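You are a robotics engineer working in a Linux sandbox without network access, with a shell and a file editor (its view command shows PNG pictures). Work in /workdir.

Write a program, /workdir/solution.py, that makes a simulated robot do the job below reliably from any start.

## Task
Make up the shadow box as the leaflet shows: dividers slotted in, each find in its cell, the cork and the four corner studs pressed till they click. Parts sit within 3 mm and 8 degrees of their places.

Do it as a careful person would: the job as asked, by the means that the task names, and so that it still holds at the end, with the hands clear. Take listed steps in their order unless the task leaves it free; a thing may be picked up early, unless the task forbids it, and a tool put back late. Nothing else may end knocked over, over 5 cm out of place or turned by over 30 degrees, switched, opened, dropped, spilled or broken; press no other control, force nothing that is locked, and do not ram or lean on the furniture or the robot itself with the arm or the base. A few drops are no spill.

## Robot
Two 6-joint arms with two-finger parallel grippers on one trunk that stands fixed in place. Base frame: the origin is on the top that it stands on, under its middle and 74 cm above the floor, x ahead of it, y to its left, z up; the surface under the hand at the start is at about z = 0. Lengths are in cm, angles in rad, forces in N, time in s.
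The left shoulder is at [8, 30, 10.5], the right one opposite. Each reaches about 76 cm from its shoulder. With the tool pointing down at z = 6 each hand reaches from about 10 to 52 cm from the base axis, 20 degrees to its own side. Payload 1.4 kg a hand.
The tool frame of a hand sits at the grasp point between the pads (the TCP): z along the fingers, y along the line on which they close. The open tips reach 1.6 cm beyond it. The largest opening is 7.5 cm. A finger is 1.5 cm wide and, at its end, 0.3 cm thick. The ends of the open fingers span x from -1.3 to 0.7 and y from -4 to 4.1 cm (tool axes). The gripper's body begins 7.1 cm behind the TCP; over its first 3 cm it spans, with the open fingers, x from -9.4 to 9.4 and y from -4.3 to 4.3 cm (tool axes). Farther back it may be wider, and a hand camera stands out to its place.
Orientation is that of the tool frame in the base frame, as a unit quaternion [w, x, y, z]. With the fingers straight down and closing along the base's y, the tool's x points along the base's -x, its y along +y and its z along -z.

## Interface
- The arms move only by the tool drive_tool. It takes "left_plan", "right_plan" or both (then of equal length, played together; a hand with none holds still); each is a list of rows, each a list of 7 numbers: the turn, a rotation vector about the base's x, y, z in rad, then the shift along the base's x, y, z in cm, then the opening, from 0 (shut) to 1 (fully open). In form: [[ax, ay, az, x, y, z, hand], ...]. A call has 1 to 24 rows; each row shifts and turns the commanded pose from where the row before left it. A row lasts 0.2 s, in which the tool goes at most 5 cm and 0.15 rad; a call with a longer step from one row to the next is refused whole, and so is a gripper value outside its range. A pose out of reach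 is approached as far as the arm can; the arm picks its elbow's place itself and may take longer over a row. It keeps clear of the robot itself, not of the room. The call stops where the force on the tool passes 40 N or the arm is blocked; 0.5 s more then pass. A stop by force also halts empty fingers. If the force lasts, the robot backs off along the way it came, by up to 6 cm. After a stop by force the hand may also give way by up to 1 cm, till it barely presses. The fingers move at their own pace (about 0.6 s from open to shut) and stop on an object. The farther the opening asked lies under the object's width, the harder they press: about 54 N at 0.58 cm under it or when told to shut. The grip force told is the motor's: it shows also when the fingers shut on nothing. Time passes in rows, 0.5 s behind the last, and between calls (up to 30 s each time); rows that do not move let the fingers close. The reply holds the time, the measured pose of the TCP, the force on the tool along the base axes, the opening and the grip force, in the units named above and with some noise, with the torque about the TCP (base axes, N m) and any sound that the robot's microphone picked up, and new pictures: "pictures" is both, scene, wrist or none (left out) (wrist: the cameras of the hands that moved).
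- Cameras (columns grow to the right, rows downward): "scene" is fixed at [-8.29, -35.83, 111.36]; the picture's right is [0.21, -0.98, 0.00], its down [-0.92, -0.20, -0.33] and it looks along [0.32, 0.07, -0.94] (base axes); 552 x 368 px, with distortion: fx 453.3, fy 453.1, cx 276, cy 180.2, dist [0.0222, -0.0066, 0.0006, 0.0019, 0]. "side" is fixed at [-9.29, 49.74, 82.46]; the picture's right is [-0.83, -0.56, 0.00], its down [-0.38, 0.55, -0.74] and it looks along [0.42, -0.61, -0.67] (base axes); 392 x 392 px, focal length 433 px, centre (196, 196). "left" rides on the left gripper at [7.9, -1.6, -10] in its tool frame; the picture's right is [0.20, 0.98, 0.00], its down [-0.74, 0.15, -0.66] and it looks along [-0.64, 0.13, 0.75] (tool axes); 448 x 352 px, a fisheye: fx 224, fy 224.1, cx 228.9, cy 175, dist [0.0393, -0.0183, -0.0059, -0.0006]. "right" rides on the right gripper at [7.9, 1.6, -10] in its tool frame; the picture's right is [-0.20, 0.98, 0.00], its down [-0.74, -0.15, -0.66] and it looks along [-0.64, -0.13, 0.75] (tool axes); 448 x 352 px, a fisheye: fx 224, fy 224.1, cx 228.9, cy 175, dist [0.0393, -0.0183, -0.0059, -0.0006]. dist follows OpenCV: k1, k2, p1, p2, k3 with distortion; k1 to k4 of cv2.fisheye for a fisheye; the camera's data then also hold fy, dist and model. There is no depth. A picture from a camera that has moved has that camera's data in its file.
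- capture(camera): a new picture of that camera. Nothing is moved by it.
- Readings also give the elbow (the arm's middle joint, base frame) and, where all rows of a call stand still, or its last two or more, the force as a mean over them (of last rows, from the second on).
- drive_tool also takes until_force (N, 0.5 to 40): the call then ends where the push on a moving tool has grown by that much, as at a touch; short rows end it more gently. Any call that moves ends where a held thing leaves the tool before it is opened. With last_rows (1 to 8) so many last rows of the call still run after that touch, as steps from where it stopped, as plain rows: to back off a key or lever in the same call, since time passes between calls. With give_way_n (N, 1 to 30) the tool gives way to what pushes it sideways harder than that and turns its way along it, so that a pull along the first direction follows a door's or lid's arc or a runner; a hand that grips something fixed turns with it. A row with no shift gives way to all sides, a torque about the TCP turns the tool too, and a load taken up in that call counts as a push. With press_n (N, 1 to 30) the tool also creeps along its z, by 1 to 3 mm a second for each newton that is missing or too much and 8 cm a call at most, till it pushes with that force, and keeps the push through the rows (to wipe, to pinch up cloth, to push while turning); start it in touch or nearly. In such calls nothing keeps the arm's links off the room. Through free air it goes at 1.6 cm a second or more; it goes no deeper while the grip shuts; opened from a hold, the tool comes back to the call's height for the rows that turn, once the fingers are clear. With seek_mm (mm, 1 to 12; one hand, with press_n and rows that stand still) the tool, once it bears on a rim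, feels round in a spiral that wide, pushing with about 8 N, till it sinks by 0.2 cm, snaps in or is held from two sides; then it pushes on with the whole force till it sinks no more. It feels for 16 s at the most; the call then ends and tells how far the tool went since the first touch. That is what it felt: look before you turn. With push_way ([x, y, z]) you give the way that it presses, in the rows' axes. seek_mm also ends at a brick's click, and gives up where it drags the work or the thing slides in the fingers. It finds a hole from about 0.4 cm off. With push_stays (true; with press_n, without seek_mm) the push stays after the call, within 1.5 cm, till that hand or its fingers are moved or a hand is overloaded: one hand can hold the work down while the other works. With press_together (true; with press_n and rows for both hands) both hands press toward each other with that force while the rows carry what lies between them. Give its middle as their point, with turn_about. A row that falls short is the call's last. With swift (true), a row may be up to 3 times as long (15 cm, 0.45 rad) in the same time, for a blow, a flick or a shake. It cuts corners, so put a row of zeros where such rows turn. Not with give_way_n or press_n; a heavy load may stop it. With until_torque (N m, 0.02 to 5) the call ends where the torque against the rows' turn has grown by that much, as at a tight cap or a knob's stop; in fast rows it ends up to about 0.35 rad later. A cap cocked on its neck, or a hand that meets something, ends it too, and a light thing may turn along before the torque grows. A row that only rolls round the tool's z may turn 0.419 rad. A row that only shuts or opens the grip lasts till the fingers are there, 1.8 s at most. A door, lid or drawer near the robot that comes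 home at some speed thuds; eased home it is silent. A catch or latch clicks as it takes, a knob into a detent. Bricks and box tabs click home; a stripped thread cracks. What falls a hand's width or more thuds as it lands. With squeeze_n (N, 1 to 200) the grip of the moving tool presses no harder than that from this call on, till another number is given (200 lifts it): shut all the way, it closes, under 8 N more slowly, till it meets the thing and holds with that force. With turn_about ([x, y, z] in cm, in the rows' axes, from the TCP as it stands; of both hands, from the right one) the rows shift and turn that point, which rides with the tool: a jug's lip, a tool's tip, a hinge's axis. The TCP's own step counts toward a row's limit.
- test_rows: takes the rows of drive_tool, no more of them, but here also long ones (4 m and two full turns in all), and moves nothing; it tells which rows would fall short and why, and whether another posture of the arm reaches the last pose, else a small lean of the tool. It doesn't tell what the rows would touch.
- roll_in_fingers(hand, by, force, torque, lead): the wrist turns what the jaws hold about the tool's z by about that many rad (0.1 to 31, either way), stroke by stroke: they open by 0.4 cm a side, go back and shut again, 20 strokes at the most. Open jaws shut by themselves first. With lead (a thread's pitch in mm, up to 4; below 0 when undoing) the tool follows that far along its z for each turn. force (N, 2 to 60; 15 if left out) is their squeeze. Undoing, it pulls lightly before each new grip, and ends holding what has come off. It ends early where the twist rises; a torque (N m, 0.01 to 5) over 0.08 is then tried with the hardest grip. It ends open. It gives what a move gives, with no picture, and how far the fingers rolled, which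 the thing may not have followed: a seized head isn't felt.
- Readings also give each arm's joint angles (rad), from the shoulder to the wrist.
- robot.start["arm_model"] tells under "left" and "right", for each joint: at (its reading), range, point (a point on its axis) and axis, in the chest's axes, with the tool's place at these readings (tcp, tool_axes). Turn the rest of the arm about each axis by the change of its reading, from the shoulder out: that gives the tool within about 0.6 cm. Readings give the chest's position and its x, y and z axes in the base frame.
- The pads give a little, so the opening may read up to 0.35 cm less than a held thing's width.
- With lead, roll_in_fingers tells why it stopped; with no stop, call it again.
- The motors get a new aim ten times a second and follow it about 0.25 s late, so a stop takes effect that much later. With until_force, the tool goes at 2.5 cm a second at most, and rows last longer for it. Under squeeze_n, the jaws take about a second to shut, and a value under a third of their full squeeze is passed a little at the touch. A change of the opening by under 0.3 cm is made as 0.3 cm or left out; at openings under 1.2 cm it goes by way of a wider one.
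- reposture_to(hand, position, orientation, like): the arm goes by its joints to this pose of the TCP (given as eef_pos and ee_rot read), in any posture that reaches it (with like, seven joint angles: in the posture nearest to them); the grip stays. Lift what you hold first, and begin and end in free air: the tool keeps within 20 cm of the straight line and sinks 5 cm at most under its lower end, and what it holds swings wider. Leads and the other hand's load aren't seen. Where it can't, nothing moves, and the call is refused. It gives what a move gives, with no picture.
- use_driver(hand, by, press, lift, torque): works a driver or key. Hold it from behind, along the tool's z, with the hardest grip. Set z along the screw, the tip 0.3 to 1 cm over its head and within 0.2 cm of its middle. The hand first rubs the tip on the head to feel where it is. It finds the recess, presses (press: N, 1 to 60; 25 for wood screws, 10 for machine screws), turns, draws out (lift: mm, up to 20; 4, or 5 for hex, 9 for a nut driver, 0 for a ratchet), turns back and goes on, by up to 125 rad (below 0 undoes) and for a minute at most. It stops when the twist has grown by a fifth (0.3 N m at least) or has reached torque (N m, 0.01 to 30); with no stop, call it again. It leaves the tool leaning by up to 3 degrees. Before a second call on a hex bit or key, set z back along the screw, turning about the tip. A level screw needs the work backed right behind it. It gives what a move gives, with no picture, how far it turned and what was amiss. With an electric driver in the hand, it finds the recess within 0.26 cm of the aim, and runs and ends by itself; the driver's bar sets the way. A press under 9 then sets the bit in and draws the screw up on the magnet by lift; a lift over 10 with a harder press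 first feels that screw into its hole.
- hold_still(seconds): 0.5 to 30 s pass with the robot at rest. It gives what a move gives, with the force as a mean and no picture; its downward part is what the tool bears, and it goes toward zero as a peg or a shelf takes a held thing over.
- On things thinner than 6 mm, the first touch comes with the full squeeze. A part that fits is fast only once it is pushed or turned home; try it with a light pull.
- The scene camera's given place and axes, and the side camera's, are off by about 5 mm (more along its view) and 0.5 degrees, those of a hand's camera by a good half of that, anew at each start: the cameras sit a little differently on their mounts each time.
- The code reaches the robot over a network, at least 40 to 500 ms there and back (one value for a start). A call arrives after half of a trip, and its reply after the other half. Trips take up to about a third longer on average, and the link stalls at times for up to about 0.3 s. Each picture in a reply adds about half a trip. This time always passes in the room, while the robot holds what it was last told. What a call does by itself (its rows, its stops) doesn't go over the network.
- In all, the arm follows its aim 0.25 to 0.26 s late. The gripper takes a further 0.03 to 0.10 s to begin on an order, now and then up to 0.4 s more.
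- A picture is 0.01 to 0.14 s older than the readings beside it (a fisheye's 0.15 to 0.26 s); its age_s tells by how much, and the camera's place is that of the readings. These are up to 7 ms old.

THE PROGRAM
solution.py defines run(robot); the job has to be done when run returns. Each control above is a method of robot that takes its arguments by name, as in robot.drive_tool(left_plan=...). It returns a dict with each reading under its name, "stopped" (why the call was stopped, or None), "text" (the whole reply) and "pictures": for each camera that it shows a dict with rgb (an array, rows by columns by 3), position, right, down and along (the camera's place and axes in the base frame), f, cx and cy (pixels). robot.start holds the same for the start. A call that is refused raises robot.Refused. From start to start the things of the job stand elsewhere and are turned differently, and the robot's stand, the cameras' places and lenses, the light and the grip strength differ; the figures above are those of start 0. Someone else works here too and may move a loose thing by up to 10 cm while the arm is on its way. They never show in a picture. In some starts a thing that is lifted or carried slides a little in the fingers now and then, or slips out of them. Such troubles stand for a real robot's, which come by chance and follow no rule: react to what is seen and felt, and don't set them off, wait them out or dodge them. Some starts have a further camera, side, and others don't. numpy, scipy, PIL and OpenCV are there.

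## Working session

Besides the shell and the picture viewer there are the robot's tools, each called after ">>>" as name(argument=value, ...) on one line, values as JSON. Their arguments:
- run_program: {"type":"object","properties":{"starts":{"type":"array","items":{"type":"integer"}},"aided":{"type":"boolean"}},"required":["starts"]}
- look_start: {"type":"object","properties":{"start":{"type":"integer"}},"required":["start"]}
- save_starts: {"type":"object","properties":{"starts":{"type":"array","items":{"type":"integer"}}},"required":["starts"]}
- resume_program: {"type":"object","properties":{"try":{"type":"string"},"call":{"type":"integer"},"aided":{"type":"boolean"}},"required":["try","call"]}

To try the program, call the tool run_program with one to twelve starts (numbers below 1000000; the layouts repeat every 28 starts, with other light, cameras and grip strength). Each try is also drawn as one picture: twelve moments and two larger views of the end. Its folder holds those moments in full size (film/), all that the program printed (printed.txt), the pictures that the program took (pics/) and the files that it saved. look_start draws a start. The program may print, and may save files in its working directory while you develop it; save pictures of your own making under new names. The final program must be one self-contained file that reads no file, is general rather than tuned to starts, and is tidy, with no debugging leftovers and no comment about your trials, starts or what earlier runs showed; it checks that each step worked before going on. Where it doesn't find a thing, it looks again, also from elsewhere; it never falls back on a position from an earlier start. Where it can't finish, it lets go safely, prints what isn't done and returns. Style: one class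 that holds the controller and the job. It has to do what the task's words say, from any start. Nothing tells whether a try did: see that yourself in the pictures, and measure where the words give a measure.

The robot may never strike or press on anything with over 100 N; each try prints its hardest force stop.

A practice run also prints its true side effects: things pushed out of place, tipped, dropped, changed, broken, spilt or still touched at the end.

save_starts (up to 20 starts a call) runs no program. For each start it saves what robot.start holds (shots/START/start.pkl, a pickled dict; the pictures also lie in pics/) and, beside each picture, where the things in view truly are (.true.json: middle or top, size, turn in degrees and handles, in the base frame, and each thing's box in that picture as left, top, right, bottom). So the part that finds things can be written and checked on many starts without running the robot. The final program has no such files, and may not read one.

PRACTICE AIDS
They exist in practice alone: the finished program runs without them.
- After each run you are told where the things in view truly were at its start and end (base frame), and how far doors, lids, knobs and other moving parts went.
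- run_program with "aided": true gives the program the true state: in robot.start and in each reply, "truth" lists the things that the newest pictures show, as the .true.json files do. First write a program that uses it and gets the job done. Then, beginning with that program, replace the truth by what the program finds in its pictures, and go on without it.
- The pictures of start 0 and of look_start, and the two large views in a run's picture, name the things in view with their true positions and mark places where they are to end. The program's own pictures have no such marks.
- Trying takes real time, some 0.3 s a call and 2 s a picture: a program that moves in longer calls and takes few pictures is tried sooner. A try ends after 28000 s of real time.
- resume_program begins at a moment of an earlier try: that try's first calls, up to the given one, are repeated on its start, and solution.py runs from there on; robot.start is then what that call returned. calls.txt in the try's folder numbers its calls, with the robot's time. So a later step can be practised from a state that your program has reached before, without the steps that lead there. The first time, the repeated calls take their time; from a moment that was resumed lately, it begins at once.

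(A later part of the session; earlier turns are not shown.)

```bash
cd /workdir; cat src/p_pick.py src/n_find.py
```

```text
    # ---- picking up

    def hover(self, hand, stance, grip=None):
        """Go above a stance and take a picture; None where the arm doesn't get there."""
        self.park(OTHER[hand])
        view = self.look_from(hand, self.angles_for(hand, shifted(stance.low, stance.lift)), grip, stance.way_in)
        if view is None and (self.held is None or self.holding()):
            self.shun(hand, stance, UNREACHABLE)
        return view

    def shun(self, hand, stance, price):
        """Make a stance that didn't work, and those like it, dearer."""
        self.shunned.append((hand, stance.ends[0], price))

    def approach(self, parts):
        """Plan the next move for one of these parts and go above it. Returns the plan with a picture, or None."""
        for _ in range(10):
            plan = self.plan_for(parts)
            if plan is None:
                break
            plan.view = self.hover(plan.hand, plan.pick, plan.pick.opening)
            if plan.view:
                return plan
        return None

    def sight(self, part, view):
        """Check in a near view that a part and its neighbours stand where they were seen. Tells whether the part does."""
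        seen = False
        for each in self.parts:
            if each.pose is not None and norm(each.pose[:2, 3] - part.pose[:2, 3]) < (7 if each.kind.radius < 3 else 0.1):
                found = self.measure(each, view, each.pose, 2.0, np.pi if each.kind.radius < 3 else 0.08)
                twins = [other.pose for other in self.parts if other.kind is each.kind and other is not each and other.pose is not None]
                if found.rating > FOUND and all(norm(twin[:2, 3] - found.place[:2, 3]) > 1 for twin in twins):
                    each.pose = levelled(found.place, found.place[2, 3] if each.kind.racked else each.pose[2, 3])
                    seen |= each is part
        return seen

    def feel_table(self, hand, T):
        """Let the fingers or what they hold down on the table, expected at tool pose T. Returns how much higher it lies, or None."""
        if not self.settle(hand, raised(T, 1.1), 0.3):
            return None
        for depth in (0.55, 1.0, 1.45):
            moved = self.glide(hand, raised(T, -depth), step=0.5, still=1, picture=True)
            height, borne = self.tool(hand)[2, 3] - T[2, 3], self.reply[hand + "_force"][2] > 2
            if height + depth > (0.3 if borne or depth > 1 else 0.85) or not moved:
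                return height if moved or height < 0.3 else None
        return None

    def rise(self, hand, lead=(0, 0), **options):
        """Go up, and aside by lead, till the fingers and what they hold are clear of what lies on the table."""
        T, height = shifted(self.tool(hand), (*lead, 0)), CARRY_HEIGHT
        lowest = (T @ self.held.pose)[2, 3] if self.held else apply(T, TIP_CORNERS)[:, 2].min()
        while lowest < height and joint_margin(self.angles_for(hand, raised(T, height - lowest))) < 0.01:
            T = shifted(T, np.r_[SHOULDER[hand][:2] - T[:2, 3], 0] * 0.01)
            height -= 0.05
        options = {"step": 1.6, **options}
        if lowest >= height or self.glide(hand, raised(T, height - lowest), **options):
            return True
        away = T[:2, 3] - min([(0, 0), *[SHOULDER[side][:2] for side in HANDS]], key=lambda foot: norm(T[:2, 3] - foot))
        return not self.reply["stopped"] and self.glide(hand, shifted(T, (*away * 2.5 / norm(away), height - lowest)), **options)

    def pick_up(self, plan):
        """From above the plan's part, take it in the fingers and lift it. Tells whether it is held."""
        hand, part, kind, planned = plan.hand, plan.part, plan.part.kind, plan.part.pose
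        if not self.sight(part, plan.view):
            self.shun(hand, plan.pick, 1)
            self.look_again(part, plan.view)
            return False
        where = part.pose = min((part.pose @ spin for spin in kind.spins), key=lambda T: abs(offset(planned, T)[5]))
        if self.gap_to_things(apply(where @ plan.grip, finger_cloud(plan.pick.opening)), part).min() < 0.1 - 0.1 * self.in_box(where) \
                or (abs(offset(planned, where)) > (1.5, 1.5, 1, 1, 1, 0.2)).any():
            return False
        where = self.straddle(plan, where)
        if where is not None and self.settle(hand, where @ plan.grip, 0.1, upright=1) and self.close_on(plan, where):
            part.pose = None
            self.rise(hand, plan.pick.lift[:2], step=0.9 if kind.racked else 1.6, still=1, picture=True)
            if self.holding():
                self.fit_held(self.look(hand))
            return self.holding()
        self.shun(hand, plan.pick, 2)
        self.drive(hand, grip=plan.pick.opening)
        self.rise(hand, plan.pick.lift[:2])
        return False

    def straddle(self, plan, where):
        """Bring the open fingers down beside a part seen at this pose. Returns its pose as felt and seen there, or None."""
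        hand, part, kind = plan.hand, plan.part, plan.part.kind
        by_touch = not kind.racked and not self.in_box(where)
        if by_touch:
            height = self.feel_table(hand, raised(where @ plan.grip, -kind.band[0]))
            if height is None:
                return None
            sight = plan.view.camera[:3, 3] - where[:3, 3]
            where = shifted(where, height * sight / sight[2])
        elif not self.settle(hand, raised(where @ plan.grip, 0.3), 0.15):
            return None
        found = self.measure(part, self.look(hand), where, 0.6 + 0.4 * by_touch, 0.05, 0.02 if by_touch else 0.1)
        if found.rating > GLIMPSED:
            where = levelled(found.place, (where if by_touch else found.place)[2, 3])
        between = abs(offset(self.tool(hand), where @ plan.grip)[1]) < (plan.pick.opening - plan.width) / 2 + 0.25
        return where if between and (found.rating > GLIMPSED or by_touch) else None

    def close_on(self, plan, where):
        """Shut the fingers on a part at this pose. Tells whether they hold something of its width."""
        hand, kind = plan.hand, plan.part.kind
        self.drive(hand, grip=0, still=2, squeeze_n=200 if kind.pressed or kind.racked else 25)
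        ideal = inverse(plan.grip)
        shift = (inverse(self.tool(hand)) @ where)[:3, 3] - ideal[:3, 3]
        self.held = Record(part=plan.part, hand=hand, width=plan.width, pose=shifted(ideal, shift * (1, 0, 1)), doubt=0.0, taps=0)
        self.clicked = None
        if not self.holding():
            self.held = None
        return self.held is not None

    def holding(self):
        width, opening = self.held.width, self.reply[self.held.hand + "_opening"]
        return max(0.1, width - 0.55) < opening < width + 0.3

    def shove(self, part):
        """Push a flat part out of a corner where no grip reaches it. Tells whether that was done."""
        planned = part.pose
        if planned is None or part.kind.height > 1 or self.in_box(planned) or self.plans_between(part, planned, [planned]):
            return False
        plan = self.shove_plan(part)
        view = plan and self.hover(plan.hand, plan.stance, plan.stance.opening)
        if not (view and self.sight(part, view)):
            return False
        T = shifted(plan.stance.low, part.pose[:3, 3] - planned[:3, 3])
        height = self.feel_table(plan.hand, raised(T, -part.kind.band[0]))
        if height is not None:
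            T = raised(T, height + 0.3 - part.kind.band[0])
            for length, step in ((0, 1), (SHOVE + 1, 0.6), (SHOVE, 1)):
                self.glide(plan.hand, shifted(T, plan.way * length), step=step, still=1)
            part.pose = shifted(part.pose, plan.way * SHOVE)
        self.rise(plan.hand)
        return height is not None

    def lose(self):
        """Give up the part in the fingers, which has slipped out, and look for it below them."""
        hand, part = self.held.hand, self.held.part
        part.pose, self.held = levelled(self.tool(hand) @ self.held.pose), None
        self.rise(hand)
        self.drive(hand, grip=FULL_OPENING, still=2, squeeze_n=200, picture=True)
        self.look_again(part, self.look(hand))

    def look_again(self, part, view):
        """Find a part that isn't where it was expected: in this view, then in new ones round that place."""
        expected = part.pose
        if self.search([part], [view], expected) < FOUND and not self.search([part], [view, *self.sweep(expected)], expected):
            self.mirages.append((part.kind, expected[:2, 3]))
            self.search([part], self.views)

    def look_everywhere(self):
        """Picture the table anew and look for all parts whose place isn't known."""
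        self.views = self.sweep() or self.views
        self.take_stock(self.views)
    # ---- finding the parts

    def open_table(self, spots, margin):
        """Which spots (x, y) lie on the table, at least margin from its edge, the box, the leaflet and the robot."""
        points = np.c_[spots.reshape(-1, 2), np.zeros(spots.size // 2)]
        in_box = abs(apply(inverse(self.box()), points)[:, :2]) - (BOX_LENGTH, BOX_WIDTH)
        gaps = [norm(np.maximum(in_box, 0), axis=1) + np.minimum(in_box.max(1), 0), leaflet_gap(apply(inverse(self.leaflet), points)),
                *[distance - points[:, :2] @ (x, y) for x, y, distance in self.table], distance_to(FEET, points + (0, 0, 0.1))]
        return (np.min(gaps, 0) > margin).reshape(spots.shape[:-1])

    def ground(self, kind, where):
        """The height of what a part stands on there: the rack's plate or the table."""
        on_rack = distance_to(RACK, apply(inverse(self.rack) @ levelled(where, 0.25), kind.face * (1, 1, 0)))
        return PLATE * (kind.racked and np.mean(on_rack < 0) > 0.25)

    def others_in(self, view, but=None):
        """The models that may hide something in a view, with their poses in the camera's axes."""
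        return [(solid, inverse(view.camera) @ where) for solid, where in self.obstacles(but) if solid is not RACK and solid is not FEET]

    def measure(self, part, view, where, reach, turn, height_spread=0.15):
        """Fit a part that stands within reach of a pose, turned by up to turn. The rating goes from 0 to 1."""
        kind, expected = part.kind, inverse(view.camera) @ where
        others = [(solid, T) for solid, T in self.others_in(view, part)
                  if 1 < norm(T[:3, 3] - expected[:3, 3]) < solid.reach + kind.radius + 6]
        turn = min(turn, kind.period / 2)
        turns = np.linspace(-turn, turn, 2 * round(turn * kind.radius / 0.2) + 1)
        spread = [0.5, 0.5, height_spread, 0.008, 0.008, 0.1 if kind.period else 1e-4]
        starts = scan(view, kind.solid, expected, reach, turns if len(turns) > 1 else [0], 0.15, others)[:3]
        if kind.racked and norm(expected[:3, 3]) < 23:
            starts += [start @ pose((x, 0, 0)) for start in starts[:1] for x in np.linspace(-0.75, 0.75, 10)]

        def rated(start):
            found = fit(view, kind.solid, start, spread, (2.5, 2, 2, 1.5), others=others)
            found.rating, found.place = found.share * looks_like(kind, view, found.pose), view.camera @ found.pose
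            if not kind.racked and not self.in_box(where):
                found.rating *= stands_on_table(kind, view, found.pose, others)
            return found

        best = max(map(rated, starts), key=lambda found: found.rating, default=Record(rating=0.0, place=where))
        if kind.radius > 10 and best.rating:  # it looks alike from notch to notch
            rival = max((rated(best.pose @ pose((x, 0, 0))) for x in (-6, 6)), key=lambda found: found.rating * found.count)
            if rival.rating * rival.count > 1.15 * best.rating * best.count:
                return rival
        return best

    def sights_of(self, kind, where, views):
        """The views that show a part at this pose, the best first."""
        points = apply(where, np.c_[kind.around[::7], kind.around[::7, 0] * 0 + kind.height / 2])
        rated = [(self.shows(view.camera, view, points).mean() ** 2 / norm(view.camera[:3, 3] - where[:3, 3]), view) for view in views]
        return [view for merit, view in sorted(rated, key=lambda pair: -pair[0]) if merit > 0.003]

    def rate_candidate(self, part, where, views):
        """The rating and the pose of a part near this pose, by the views that show it best."""
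        kind = part.kind
        where = levelled(where, self.ground(kind, where))
        found = [self.measure(part, view, where, 1.2 + kind.radius / 8, np.pi if kind.radius < 3 else 0.05)
                 for view in self.sights_of(kind, where, views)[:3]]
        if not found:
            return 0.0, where
        best = max(found, key=lambda each: each.rating)
        agreeing = sum(each.rating for each in found if norm(each.place[:2, 3] - best.place[:2, 3]) < 1)
        return (best.rating + agreeing / len(found)) / 2 * (1.6 if kind.solid.drawn else 1), levelled(best.place, where[2, 3])

    def assign(self, parts, rated):
        """Put the parts at the best of the rated poses that are free. Returns the least of their ratings."""
        ratings = []
        for part in parts:
            part.pose = None
        for rating, where in sorted(rated, key=lambda pair: -pair[0]):
            body = apply(where, parts[0].kind.face * (1, 1, 0.5))
            if len(ratings) < len(parts) and rating > GLIMPSED and np.mean(self.gap_to_things(body) < 0.2) < 0.15:
                parts[len(ratings)].pose = where
                ratings.append(rating)
        return ratings[-1] if len(ratings) == len(parts) else 0.0

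    def search(self, parts, views, centre=None):
        """Look for these parts of one kind in the views, round a place or all over. Returns the least rating."""
        kind = parts[0].kind
        if centre is None:
            grid = np.stack(np.meshgrid(np.arange(-12, 76, 0.3), np.arange(-86, 86, 0.3), indexing="ij"), -1)
        else:
            steps = np.arange(-13 - kind.radius, 13 + kind.radius, 0.3)
            grid = np.stack(np.meshgrid(steps, steps, indexing="ij"), -1) + centre[:2, 3]
        allowed = self.open_table(grid, 0)
        for wrong_kind, spot in self.mirages:
            allowed &= (wrong_kind is not kind) | (norm(grid - spot, axis=2) > 1.5)
        tried, rated, least = [], [], 0.0
        for some in [views] + [views[i::4] for i in range(4) if len(views) > max(i, 1)]:
            for where in find_candidates(kind, some, grid, allowed, 2 * len(parts) + 3):
                if all(norm(where[:2, 3] - other[:2, 3]) > 1 for other in tried):
                    tried.append(where)
                    self.assign(parts, [])
                    rated.append(self.rate_candidate(parts[0], where, views))
                    least = self.assign(parts, rated)
                    if least > 0.72 and len(tried) > 2 * len(parts) - 1:
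                        return least
            if least > 0.62:
                break
        return least

    def take_stock(self, views):
        """Find every loose part whose place isn't known."""
        for kind in sorted(KINDS, key=lambda each: -each.radius):
            wanted = [part for part in self.parts if part.kind is kind and self.place_of(part) is None]
            if wanted:
                self.search(wanted, views)
```

```bash
cd /workdir; cat tools/show.py | head -40; python tools/show.py 035_start217 1.0 150 3 236 243 245 254 263 272 2>&1 | tail -3
```

```text
# show.py RUN out.png scale half n1 n2 ... : pictures of calls with the logged fits
from dev import *
def fits(run):
    try: return calls(f'/workdir/runs/{run}/fits.pkl')
    except FileNotFoundError: return []
def picture(C,n):
    while not C[n][2].get('pictures'): n-=1
    return list(C[n][2]['pictures'].items())[0]
def shown(run,ns,s,half,box=True,marks=True):
    C=calls(f'/workdir/runs/{run}/calls.pkl'); F=fits(run); out=[]
    for n in ns:
        name,p=picture(C,n); v=Record(image=p['rgb'].astype(np.float32),lens=lens_of(p)); v.clear=np.full(v.image.shape[:2],255,np.uint8)
        im=cv2.resize(bgr(v),None,fx=s,fy=s,interpolation=cv2.INTER_CUBIC); c=project(v.lens,inverse(CAMERA[name])[:3,3]+[0,0,0]) if name in HANDS else (200,180)
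        c=project(v.lens,apply(inverse(CAMERA[name]),[0,0,1.8]))
        for m,nm,hand,gr,items in F:
            if m==n and marks:
                v.clear=clear_pixels(v.lens,np.eye(4),np.empty((0,4)),gr)
                for it,col in zip(items,[(255,255,0),(0,255,255)]):
                    if it and not hasattr(it[0],'contents'): it[0].contents=()
                    if it and (box or col[0]): draw(v,it[0],it[1],s,it[2],im,col,r=9)
                if nm=='seated': c=project(v.lens,items[0][1][:3,3])
        im=crop(im,c,s,half) if half else im[::-1,::-1].copy()
        cv2.putText(im,str(n),(3,14),0,.5,(255,255,255),1); out.append(im)
    return out
if __name__=='__main__':
    run,s,half,cols=sys.argv[1],float(sys.argv[2]),int(sys.argv[3]),int(sys.argv[4])
    ims=shown(run,[int(a) for a in sys.argv[5:]],s,half,box=not os.environ.get('NOBOX'),marks=not os.environ.get('BARE'))
    while len(ims)%cols: ims.append(ims[0]*0)
    cv2.imwrite('/workdir/v/a.png',np.vstack([np.hstack(ims[i:i+cols]) for i in range(0,len(ims),cols)]))
```

View /workdir/runs/035_start217/film.png

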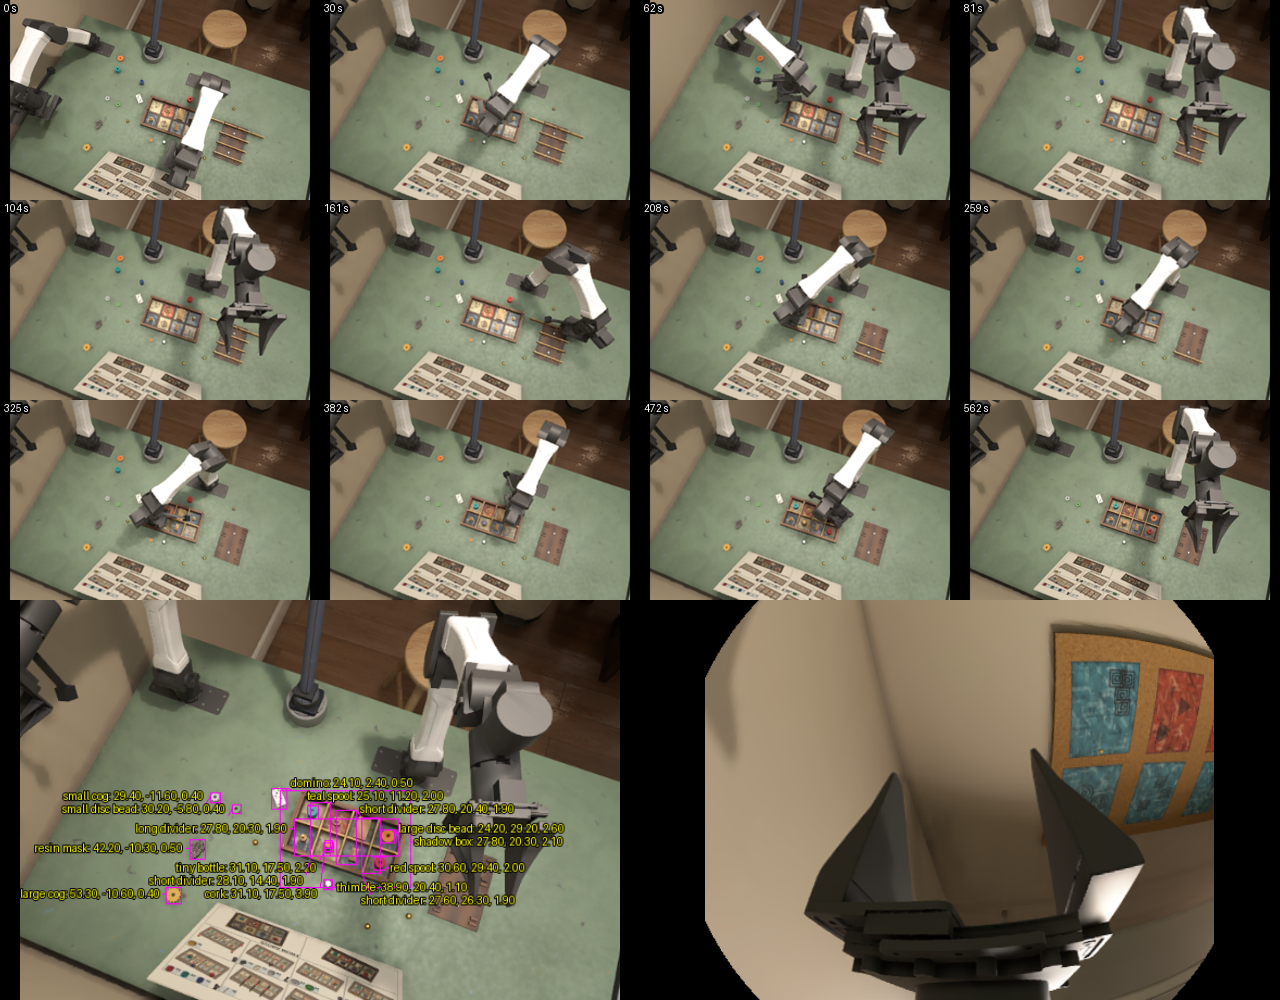

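View /workdir/v/a.png

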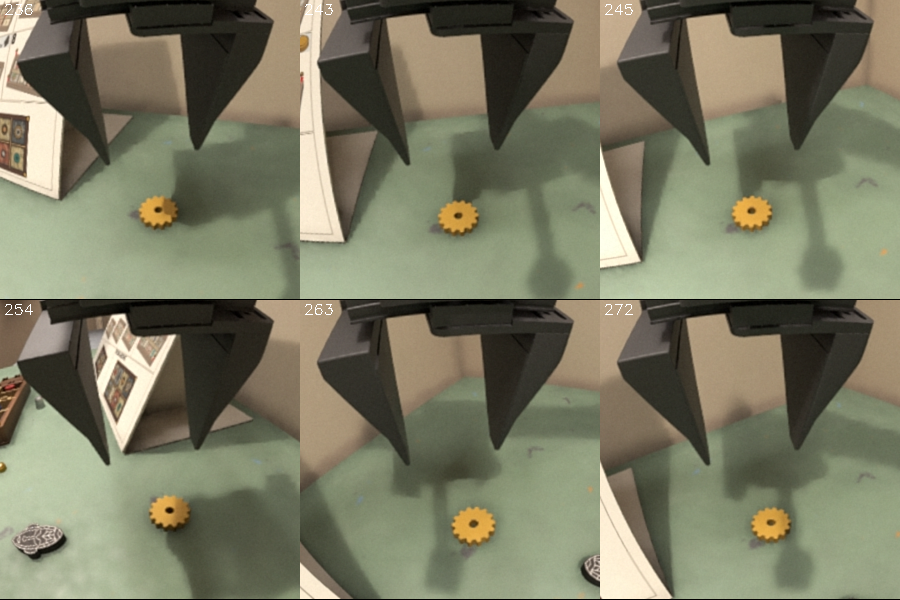

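```bash
cd /workdir; sed -n 1,200p src/m_job.py
```

```text
# ------------------------------------------------------------------------------------ the controller

# The calibration state: per arm ten joint errors and the camera's [shift, turn] on its mount; then the box.
ERRORS = {"left": slice(0, 10), "right": slice(16, 26)}
MOUNT = {"left": slice(10, 16), "right": slice(26, 32)}
BOX_STATE = slice(32, 36)  # x, y, yaw, z
STATE_SPREAD = np.array(([0.03] * 6 + [0.015] * 4 + [0.2, 0.2, 0.45] + [0.005] * 3) * 2 + [1.5, 1.5, 0.06, 0.05])
ARM_NOISE = np.array([0.05] * 3 + [0.003] * 3)  # what the arm's model leaves unexplained, at the tool
CLEAR_HEIGHT = 5.2  # above everything that lies on the table
PARKED_HEIGHT = 40  # the least height of a parked tool
CARRY_HEIGHT = 5.9  # of a carried part's bottom
SHOVE = 5.5  # how far a part is pushed out of a corner
TAPS = np.array([(0, 0), (0, 0), (0.07, 0), (-0.07, 0), (0, 0.07), (0, -0.07), (0.14, 0), (-0.14, 0), (0.09, 0.09), (-0.09, -0.09),
                 (0.09, -0.09), (-0.09, 0.09)])  # where to try a seat, along the fingers' width and across it
BERTHS = np.array([(0, 2, 0, 0, 0), (0, 0, 0, 0, 0), (0, -1, -2.5, 0, 0)])  # the clearances on the way, from ample to scant
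BENDS = (-0.12, 1.85, 1.41), (0.1, 1.6, 1.2), (-0.05, 2.05, 1.41), (-0.35, 1.6, 0.9)  # of an arm that is drawn in
LEAST_ROOM = np.array([0.2, -2.8, -4.0, 0.2, 0.2])  # the clearances of a stance where there is no better one
UNREACHABLE = 100  # the cost of a stance that can't be taken
GLIMPSED, FOUND = 0.3, 0.5  # the least ratings of a part seen from afar and from near by


def cheapest(plans):
    return min(filter(None, plans), key=lambda plan: plan.cost, default=None)


class ShadowBoxJob:
    """Controls the two arms and does the job."""

    def __init__(self, robot):
        self.robot, self.reply = robot, robot.start
        self.aim = {hand: self.reading(hand) for hand in HANDS}
        self.grip = {hand: min(FULL_OPENING, self.reply[hand + "_opening"]) for hand in HANDS}
        self.state, self.covariance = np.zeros(len(STATE_SPREAD)), np.diag(STATE_SPREAD ** 2)
        self.lag = {hand: np.zeros(6) for hand in HANDS}  # how far the joints come to rest short of their aim
        self.adrift = set()  # the hands whose aim is unsure after a move that fell short
        self.held = None  # the part in the fingers, its hand and its pose in the tool's axes
        self.clicked = None  # whether the part taken last has clicked home or popped off again; None before either
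        self.lenses = {hand: lens_of(self.reply["pictures"][hand]) for hand in HANDS}
        self.views = []  # the latest pictures of all the table
        self.parts = [Record(kind=kind, pose=None, seat=None, confirmed=False, home=False, lifted=False)
                      for kind in KINDS for _ in kind.goals]
        self.shunned = []  # (hand, joint angles, price) of stances that didn't work
        self.stances = {}  # those worked out for the plan in the making
        self.mirages = []  # (kind, spot) where a part seemed to be and wasn't
        self.leaflet = self.table = self.rack = None

    # ---- where things are

    def reading(self, hand):
        return pose_from_reading(self.reply[hand + "_eef_pos"], self.reply[hand + "_ee_rot"])

    def angles(self, hand):
        """The joint angles by the motors, worked out from the finer reading of the tool's pose."""
        q = joints_for(hand, self.reading(hand))
        return np.delete(self.reply[hand + "_joint angles"], 2) if q is None else q

    def links(self, hand, q=None, state=None):
        q, state = self.angles(hand) if q is None else q, self.state if state is None else state
        return forward(hand, q + joint_errors(state[ERRORS[hand]], q))

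    def tool(self, hand, q=None, state=None):
        """The true pose of the tool."""
        return self.links(hand, q, state)[3]

    def mount(self, hand, state=None):
        """The camera's pose in the tool's axes."""
        return nudged(CAMERA[hand], (self.state if state is None else state)[MOUNT[hand]])

    def camera(self, hand, q=None, state=None):
        return self.tool(hand, q, state) @ self.mount(hand, state)

    def box(self, state=None):
        return flat_pose(*(self.state if state is None else state)[BOX_STATE])

    def filled_box(self):
        contents = [(part.kind.solid, part.seat) for part in self.parts if part.seat is not None]
        return model(BOX.cones, BOX.blocks, [BOX.lines], contents=contents)

    def angles_for(self, hand, T):
        """The motor angles that truly bring the tool to this pose, or None."""
        q = joints_for(hand, T)
        if q is None:
            return None
        errors = self.state[ERRORS[hand]]
        return q - joint_errors(errors, q - joint_errors(errors, q))

    def place_of(self, part):
        """Where a part stands, loose or in the box; None while it is held or not found."""
        return part.pose if part.seat is None else self.box() @ part.seat

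    def in_box(self, where):
        return (abs(offset(self.box(), where)[:2]) < (BOX_LENGTH, BOX_WIDTH)).all()

    def obstacles(self, but=None):
        """The models and poses of what lies on the table."""
        found = [(BOX, self.box()), (RACK, self.rack), (FEET, np.eye(4))]
        found += [(part.kind.solid, self.place_of(part)) for part in self.parts if part is not but]
        return [(solid, where) for solid, where in found if where is not None]

    def gap_to_things(self, points, but=None):
        """Each point's distance from the nearest thing on the table, up to a few cm."""
        gaps = np.full(len(points), 6.0)
        for solid, where in self.obstacles(but):
            local = apply(inverse(where), points)
            if norm(local, axis=1).min() < solid.reach + 6:
                gaps = np.minimum(gaps, distance_to(solid, local))
        return gaps

    def clearances(self, hand, q, other_q=None, loaded=True):
        """The arm's least distances from the robot's body, the leaflet, the table's edge, the other arm and things below."""
        links = self.links(hand, q)
        arm = link_spheres(links)
        spheres = np.vstack([arm, finger_spheres(links)])
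        low = arm[arm[:, 2] - arm[:, 3] < CLEAR_HEIGHT]
        body = (body_gaps(links) + 2 * (np.arange(len(FIXED_SPHERES) + 5) >= len(FIXED_SPHERES))).min()
        if loaded and self.held and self.held.hand == hand:
            load = apply(links[3] @ self.held.pose, np.c_[np.linspace(-1, 1, 7) * self.held.part.kind.radius, np.zeros((7, 2))])
            spheres = np.vstack([spheres, np.c_[load + (0, 0, 1), np.ones(7)]])
            low = np.vstack([low, np.c_[load, np.full(7, 0.6)][load[:, 2] < CLEAR_HEIGHT]])
            body = min(body, sphere_gaps(spheres[-7:], FIXED_SPHERES).min())
        centres, radii = spheres[:, :3], spheres[:, 3]
        return np.array([body, (leaflet_gap(apply(inverse(self.leaflet), centres)) - radii).min() - 1.6,
                         ((self.table[:, 2] - centres[:, :2] @ self.table[:, :2].T).min(1) - radii).min(),
                         sphere_gaps(spheres, link_spheres(self.links(OTHER[hand], other_q))).min() - 1,
                         (np.minimum(low[:, 2], self.gap_to_things(low[:, :3])) - low[:, 3]).min() if len(low) else 6])

    # ---- moving

    def rows_through(self, hand, poses, step=4.9, turn_step=0.148):
        """The rows that lead from the hand's aim through these poses of its readings, and its aims before and after each.

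        The rows are rounded as the robot takes them, each making up for the one before.
        """
        rows, aims = [], [self.aim[hand]]
        for T in poses:
            count = int(max(norm(turn_of(T @ inverse(aims[-1]))) / turn_step, norm(T[:3, 3] - aims[-1][:3, 3]) / step)) + 1
            for left in range(count, 0, -1):
                aim = aims[-1]
                turn, shift = (turn_of(T @ inverse(aim)) / left).round(4), ((T[:3, 3] - aim[:3, 3]) / left).round(2)
                rows.append([*turn.tolist(), *shift.tolist(), self.grip[hand] / FULL_OPENING])
                aims.append(pose(aim[:3, 3] + shift, turn) @ shifted(aim, -aim[:3, 3]))
        return rows, aims

    def drive(self, hand, poses=(), grip=None, still=0, step=4.9, picture=False, **options):
        """Command the tool through these poses of its readings, at most step a row. Tells whether all rows ran."""
        self.grip[hand] = self.grip[hand] if grip is None else float(np.clip(grip, 0, FULL_OPENING))
        rows, aims = self.rows_through(hand, poses, step)
        rows += [[0.0] * 6 + [self.grip[hand] / FULL_OPENING]] * max(still, not rows)
        for first in range(0, len(rows), 24):
            shown = {"pictures": "wrist"} if picture and first + 24 >= len(rows) else {}
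            self.reply = self.robot.drive_tool(**{hand + "_plan": rows[first:first + 24]}, **shown, **options)
            for sound in re.findall(r"\b(snap|pop)\b", self.reply["text"]):
                self.clicked = sound == "snap"
            short = re.search(r"out of reach\D*(\d+)", self.reply["text"])
            if self.reply["stopped"] or short:
                by_rows = step < 1 and not self.reply["stopped"]
                self.aim[hand] = aims[:first + int(short[1])][-1] if by_rows else self.reading(hand)
                self.adrift.add(hand)
                return False
        self.aim[hand] = aims[-1]
        return True

    def anchor(self, hand):
        """In free air, have the robot aim at the pose in which the arm stands."""
        with contextlib.suppress(self.robot.Refused):
            self.reply = self.robot.reposture_to(hand=hand, position=self.reply[hand + "_eef_pos"], orientation=self.reply[hand + "_ee_rot"],
                                                 like=self.reply[hand + "_joint angles"])
        self.aim[hand], self.lag[hand] = self.reading(hand), np.zeros(6)
        self.adrift.discard(hand)

    def in_reach(self, hand, path):
        """Whether the robot would take the arm through these joint angles."""
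        some = [path[i] for i in np.unique(np.linspace(0, len(path) - 1, 24).round().astype(int))]
        rows, _ = self.rows_through(hand, [forward(hand, q)[3] for q in some], np.inf, np.inf)
        return "fall short" not in self.robot.test_rows(**{hand + "_plan": rows})["text"]

    def leg(self, hand, start, goal):
        """Joint angles, one set a row, that lead from start to goal with the tool's height changing evenly."""
        ends = [forward(hand, q)[3] for q in (start, goal)]
        probes = [forward(hand, start + (goal - start) * share)[3] for share in np.linspace(0, 1, 7)]
        steps = np.array([offset(a, b) for a, b in zip(probes, probes[1:])])
        count = int(6 * max(norm(steps[:, :3], axis=1).max() / 4, norm(steps[:, 3:], axis=1).max() / 0.14)) + 1
        shares = np.clip((np.arange(count + 1) + 0.5) / count, 0, 1)
        path = []
        for share in shares[:-1]:
            q = start + (goal - start) * share
            T = forward(hand, q)[3]
            dip = ends[0][2, 3] + (ends[1][2, 3] - ends[0][2, 3]) * share - T[2, 3]
            lifted = joints_for(hand, raised(T, dip)) if dip > 0 and T[2, 3] < 16 else q
            path.append(lifted if joint_margin(lifted) > 0.01 else q)
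        return path + [goal]

    def route(self, hand, start, goal, onward):
        """A clear path between two sets of joint angles, drawn in toward the shoulder where need be, or None."""
        def is_clear(q, berth):
            """Whether the arm is no nearer to anything than it has to be at the ends."""
            place = forward(hand, q)[3][:3, 3]
            needed = np.min([berth, *[gaps + 0.15 * np.maximum(berth, 0) * norm(place - end) for gaps, end in ends]], 0)
            return (self.clearances(hand, q) > needed - 0.3).all()
```

```bash
cd /workdir; sed -n 200,464p src/m_job.py
```

```text
        ends = [(self.clearances(hand, q), forward(hand, q)[3][:3, 3]) for q in (start, goal)]
        detours = [[]] + [[np.r_[q[0], bend, np.pi / 2, q[5]] for q in stops] for bend in BENDS
                          for stops in ([(start + goal) / 2], [start], [goal], [start, goal])]
        refused = []
        for berth in BERTHS:
            for index, stops in enumerate(detours):
                path = [q for a, b in zip([start, *stops], [*stops, goal]) for q in self.leg(hand, a, b)]
                if index not in refused and all(is_clear(q, berth) for q in path):
                    if self.in_reach(hand, [*path, *onward]):
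                        return path
                    refused.append(index)
        return None

    def travel(self, hand, goal, onward=(), grip=None, **options):
        """Take the arm through free air to these joint angles, if it can go on to those onward. Tells whether it got there."""
        if hand in self.adrift:
            self.anchor(hand)
        if grip is not None and grip < self.grip[hand] - 0.3:
            self.drive(hand, grip=grip)
        path = self.route(hand, self.angles(hand), goal, onward)
        return path is not None and self.drive(hand, [forward(hand, q)[3] for q in path], grip, **options)

    def park(self, hand):
        """Fold the arm up out of the other's way."""
        if self.reading(hand)[2, 3] > PARKED_HEIGHT:
            return True
        return any(self.clearances(hand, q).min() > 0 and self.travel(hand, q)
                   for q in (PARKED + [azimuth, 0, 0, 0, 0, 0] for azimuth in (-0.3, 0, 0.4, -0.8)))

    def give(self, hand, q):
        """How far each joint gives way to a newton that pushes the fingertips up."""
        _, slope = linearised(lambda angles: apply(self.tool(hand, angles), (0, 0, TIP))[2:], q)
        return slope[0] / JOINT_STIFFNESS

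    def glide(self, hand, T, push=0.0, **options):
        """Move straight to a true pose of the tool, allowing for the joints' lag, and aim beyond it to push down there."""
        q = self.angles_for(hand, T)
        return q is not None and self.drive(hand, [forward(hand, q + self.lag[hand] - push * self.give(hand, q))[3]], **options)

    def settle(self, hand, T, tolerance, lever=0.0, upright=0.6, run_up=0.8):
        """Bring the tool to a true pose within tolerance, also at lever from it; a miss in height counts by upright.

        The joints' friction leaves them short by an amount that depends on their way, so each try comes down
        on the pose in the same way, with every joint moving, and corrects the aim by what the last one missed.
        """
        goal, above = self.angles_for(hand, T), self.angles_for(hand, raised(T, run_up))
        if goal is None or above is None:
            return False
        way = np.where(above - goal < -0.003, -1, 1) * np.maximum(abs(above - goal), 0.014)
        for attempt in range(5):
            aim = goal + self.lag[hand]
            if not self.drive(hand, [forward(hand, aim + way * share)[3] for share in (1, 1, 0.45, 0)], still=2):
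                if self.reply["stopped"]:
                    return False
                self.drive(hand, [forward(hand, aim)[3]], still=2)
                return norm(offset(T, self.tool(hand))[:3]) < 0.5 + tolerance
            here = self.tool(hand)
            miss = norm([*(here[:3, 3] - T[:3, 3]) * (1, 1, upright), lever * turn_of(here @ inverse(T))[2]])
            if self.reply[hand + "_force"][2] > 10 and miss > tolerance:
                break
            self.lag[hand] = np.clip(self.lag[hand] + (goal - self.angles(hand)) * (0.7 if attempt > 1 else 1), -0.03, 0.03)
            if miss < (tolerance * (1 + attempt / 4) if attempt < 4 else 0.5 + tolerance):
                return True
        self.lag[hand] = np.zeros(6)
        self.adrift.add(hand)
        return False

    # ---- looking

    def view_of(self, name, picture):
        """A picture with what is needed to measure in it."""
        hand = name if name in HANDS else None
        view = Record(hand=hand, image=picture["rgb"].astype(np.float32), lens=lens_of(picture), gripper=None)
        view.tones = colours(view.image)
        if hand:
            view.q = self.angles(hand)
            view.camera = self.camera(hand)
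            view.gripper = inverse(self.mount(hand)), self.reply[hand + "_opening"]
        else:
            view.camera = pose_from_axes(picture["position"], [picture[axis] for axis in ("right", "down", "along")])
        arms = [link_spheres(self.links(side))[~HAND_SPHERES | (side != hand)] for side in HANDS]
        view.clear = clear_pixels(view.lens, view.camera, np.vstack([FIXED_SPHERES, *arms]), view.gripper)
        return view

    def look(self, name):
        """A new picture, or the one that came with the last move."""
        pictures = self.reply.get("pictures") or {}
        picture = pictures.pop(name, None) or self.robot.capture(camera=name)["pictures"][name]
        return self.view_of(name, picture)

    def look_from(self, hand, q, grip=None, onward=()):
        """A picture from these joint angles, or None. At rest in free air, an aim that has strayed is set right."""
        if not self.travel(hand, q, onward, grip=grip, still=2, picture=True):
            return None
        view, strayed = self.look(hand), offset(self.aim[hand], self.reading(hand))
        if norm(strayed[:3]) > 0.8 or norm(strayed[3:]) > 0.04:
            self.anchor(hand)
        return view

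    def viewpoints(self, hand, heights):
        """Joint angles all round the arm from which its camera looks down on the table."""
        found = []
        side = -1 if hand == "left" else 1
        for azimuth in np.arange(-90, 106, 15) * DEG * side:
            for radius in (22, 29, 36, 42):
                place = SHOULDER[hand][:2] + radius * np.array([np.cos(azimuth), np.sin(azimuth)])
                for yaw, lean in ((0, 0), (-50, -10), (50, -10), (-95, -20), (95, -20)):
                    options = (self.angles_for(hand, tool_pose((*place, z), azimuth + yaw * DEG, lean * DEG)) for z in heights)
                    q = next((q for q in options if joint_margin(q) > 0.07), None)
                    if q is not None and self.clearances(hand, q).min() > 1.6 and guard_gap(q, FULL_OPENING) > 1:
                        found.append(q)
        return found

    def shows(self, camera, view, points):
        """How well a camera at this pose, masked like the view, shows each point: 0 (not) to 1 (near, from above)."""
        local = apply(inverse(camera), points)
        distance = norm(local, axis=1)
        visible = sample(view.clear, project(view.lens, local)[None])[0] > 200
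        return visible * np.clip((camera[2, 3] / distance - 0.5) * 4, 0, 1) * np.clip((55 - distance) / 15, 0, 1)

    def blank_view(self, hand, opening=FULL_OPENING):
        """The lens of a hand's camera and what the gripper leaves of its picture."""
        lens = self.lenses[hand]
        return Record(lens=lens, clear=clear_pixels(lens, np.eye(4), np.empty((0, 4)), (inverse(self.mount(hand)), opening)))

    def sweep(self, centre=None):
        """Picture all the table that the arms reach, or the part of it round a place. Returns the views."""
        spots = GRID[::3, ::3].reshape(-1, 2)
        spots = np.c_[spots, np.zeros(len(spots))]
        nearest = np.min([norm(spots[:, :2] - SHOULDER[hand][:2], axis=1) for hand in HANDS], 0)
        behind = apply(inverse(self.leaflet), spots)
        spots = spots[(nearest > 8) & (nearest < 64) & (spots[:, 0] > -4) & (behind[:, 0] < np.where(abs(behind[:, 1]) < 21, 0, 14))
                      & ((self.table[:, 2] - spots[:, :2] @ self.table[:, :2].T).min(1) > 5)]
        if centre is not None:
            spots = spots[norm(spots[:, :2] - centre[:2, 3], axis=1) < 14]
        options = []
        for hand in HANDS:
            blank = self.blank_view(hand)
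            options += [(hand, q, self.shows(self.camera(hand, q), blank, spots)) for q in self.viewpoints(hand, (14.5, 13, 11))]
        wanted, chosen = np.ones(len(spots)), []
        while options and len(chosen) < 14:
            best = max(options, key=lambda option: option[2] @ wanted)
            if best[2] @ wanted < min(10, len(spots) / 20):
                break
            chosen.append(best)
            wanted *= 1 - 0.9 * best[2]
        lower_first = sorted(HANDS, key=lambda hand: self.reading(hand)[2, 3] > PARKED_HEIGHT)
        return [view for hand in lower_first for view in self.tour(hand, [q for side, q, _ in chosen if side == hand])]

    def tour(self, hand, stops):
        """Pictures from each of these joint angles, the nearest first."""
        views, stops = [], list(stops)
        if stops:
            self.park(OTHER[hand])
        while stops:
            stops.sort(key=lambda q: norm(q - self.angles(hand)))
            views.append(self.look_from(hand, stops.pop(0), FULL_OPENING))
        return [view for view in views if view]

    # ---- calibration

    def learn(self, clues):
        self.state, self.covariance = estimate(self.state, self.covariance, clues, self.state)

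    def finger_clue(self, hand):
        """Where the camera sits on its mount, from the open fingers, which stand still in its pictures."""
        views = [view for view in self.views if view.hand == hand and view.gripper[1] > FULL_OPENING - 0.1]
        image = np.median([view.image for view in views], 0)
        steady = Record(image=image, lens=views[0].lens, clear=np.full(image.shape[:2], 255, np.uint8))
        found = fit(steady, OPEN_FINGERS, inverse(CAMERA[hand]), [0.3] * 3 + [0.005] * 3, (8, 6, 4, 3, 2, 1.5))
        trust = found.information * (found.share > 0.6)
        return lambda state: offset(found.pose, inverse(self.mount(hand, state))), trust

    def fit_box(self, view, others=(), flipped=False):
        """Fit the box in a hand's picture. The result also holds the clue that this gives on the state."""
        def expected(state):
            return inverse(self.camera(view.hand, view.q, state)) @ self.box(state)

        guess = expected(self.state)
        _, J = linearised(lambda state: offset(guess, expected(state)), self.state)
        from_tool = inverse(self.tool(view.hand, view.q)) @ self.box()
        _, K = linearised(lambda step: offset(from_tool, nudged(np.eye(4), step) @ from_tool), np.zeros(6))
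        noise = K @ np.diag(ARM_NOISE ** 2) @ K.T
        spread = J @ self.covariance @ J.T + noise
        doubt = np.sqrt(np.trace(spread[:3, :3]) + 100 * np.trace(spread[3:, 3:]))
        guess, fits = guess @ flat_pose(0, 0, np.pi * flipped), []
        solid = self.filled_box()
        draws = np.random.default_rng(0).multivariate_normal(np.zeros(6), spread, int(6 * np.sqrt(spread[2, 2]))) * 1.3
        for step in [np.zeros(6), *draws, *-draws]:
            starts = scan(view, solid, nudged(guess, step), min(11, 2 * doubt), np.arange(-10, 11, 2.5) * DEG, 0.4) if doubt > 0.5 else []
            fits += [fit(view, solid, guess, spread * 4, (8, 8, 6, 6, 5, 4, 3, 2, 1.5), start, others)
                     for start in starts[:2 if fits else 1 + round(doubt)] or [guess]]
            found = max(fits, key=lambda each: each.count * each.share)
            if found.share > 0.55 or doubt < 1.5:
                break
        trust = np.linalg.inv(np.linalg.inv(found.information + 1e-3 * np.eye(6)) * 4 + noise)
        found.clue = lambda state: offset(found.pose, expected(state)), trust
        found.good = found.share > 0.55 and found.count > 70
        return found

    def box_views(self, hand, count):
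        """Joint angles, unlike each other, from which the hand's camera sees much of the box."""
        points = apply(self.box(), CELL_POINTS)
        blank = self.blank_view(hand)
        options = [(self.shows(camera, blank, points).mean() * min(1.0, 26 / norm(camera[:3, 3] - points.mean(0))), q)
                   for q in self.viewpoints(hand, (9, 7.5)) for camera in [self.camera(hand, q)]]
        chosen = []
        while options and len(chosen) < count:
            chosen.append(max(options, key=lambda o: o[0] * min([1.5] + [norm(o[1] - q) for q in chosen]) ** 0.5)[1])
        return chosen

    def calibrate(self, close):
        """Work out each arm's errors and the box's pose from pictures of the fingers and of the box, close ones first.

        Tells whether the box stood still from the first close view to the last and both hands saw it well.
        """
        box = find_box(close)
        mean, covariance = np.r_[np.zeros(BOX_STATE.start), box[:2, 3], yaw_of(box), 0], np.diag(STATE_SPREAD ** 2)
        fingers = [self.finger_clue(hand) for hand in HANDS]
        self.state, self.covariance = estimate(mean, covariance, fingers, mean)
        if sum(self.fit_box(view, flipped=True).count - self.fit_box(view).count for view in self.best_of_box(close)[:4]) > 0:
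            mean[BOX_STATE][2] += np.pi
            self.state[BOX_STATE][2] += np.pi
        clues = {}
        for view in self.best_of_box(close) * 2 + self.best_of_box([view for view in self.views if view.hand]):
            found = None if id(view) in clues else self.fit_box(view)
            if found and found.good and (any(view is each for each in close) or surprise(found.clue, self.state) < 150):
                clues[id(view)] = found.clue
                self.state, self.covariance = estimate(mean, covariance, fingers + list(clues.values()), self.state)
        for view in self.views:
            if view.hand:
                view.camera = self.camera(view.hand, view.q)
        agreeing = [id(view) in clues and surprise(clues[id(view)], self.state) < 60 for view in close]
        return agreeing[0] and agreeing[-1] and {view.hand for view, good in zip(close, agreeing) if good} == set(HANDS)

    def best_of_box(self, views):
        """The views that show a fair part of the box, the best first."""
        points = apply(self.box(), CELL_POINTS)
        rated = [(self.shows(view.camera, view, points).mean(), view) for view in views]
        return [view for share, view in sorted(rated, key=lambda pair: -pair[0]) if share > 0.2]

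    def map_room(self):
        self.leaflet = find_leaflet(self.views)
        self.table = table_edge(self.views)

    def survey(self):
        """Find the leaflet, the table, the box and the parts, and calibrate both arms."""
        self.views = [self.look(name) for name in list(self.reply["pictures"])]
        self.map_room()
        box = find_box(self.views)
        self.state[BOX_STATE] = *box[:2, 3], yaw_of(box), 0
        self.views += self.sweep()
        box = find_box(self.views)
        self.state[BOX_STATE] = *box[:2, 3], yaw_of(box), 0
        for _ in range(3):
            right, left = (self.box_views(hand, 4) for hand in ("right", "left"))
            close = self.tour("right", right[:1]) + self.tour("right", right[1:]) + self.tour("left", left) + self.tour("right", right[:1])
            self.views += close
            if self.calibrate(close):
                break
        self.map_room()
        self.views = [view for view in self.views if view.hand]
        self.rack = find_rack(self.views, self.open_table(GRID, 4))
        self.take_stock(self.views)
```

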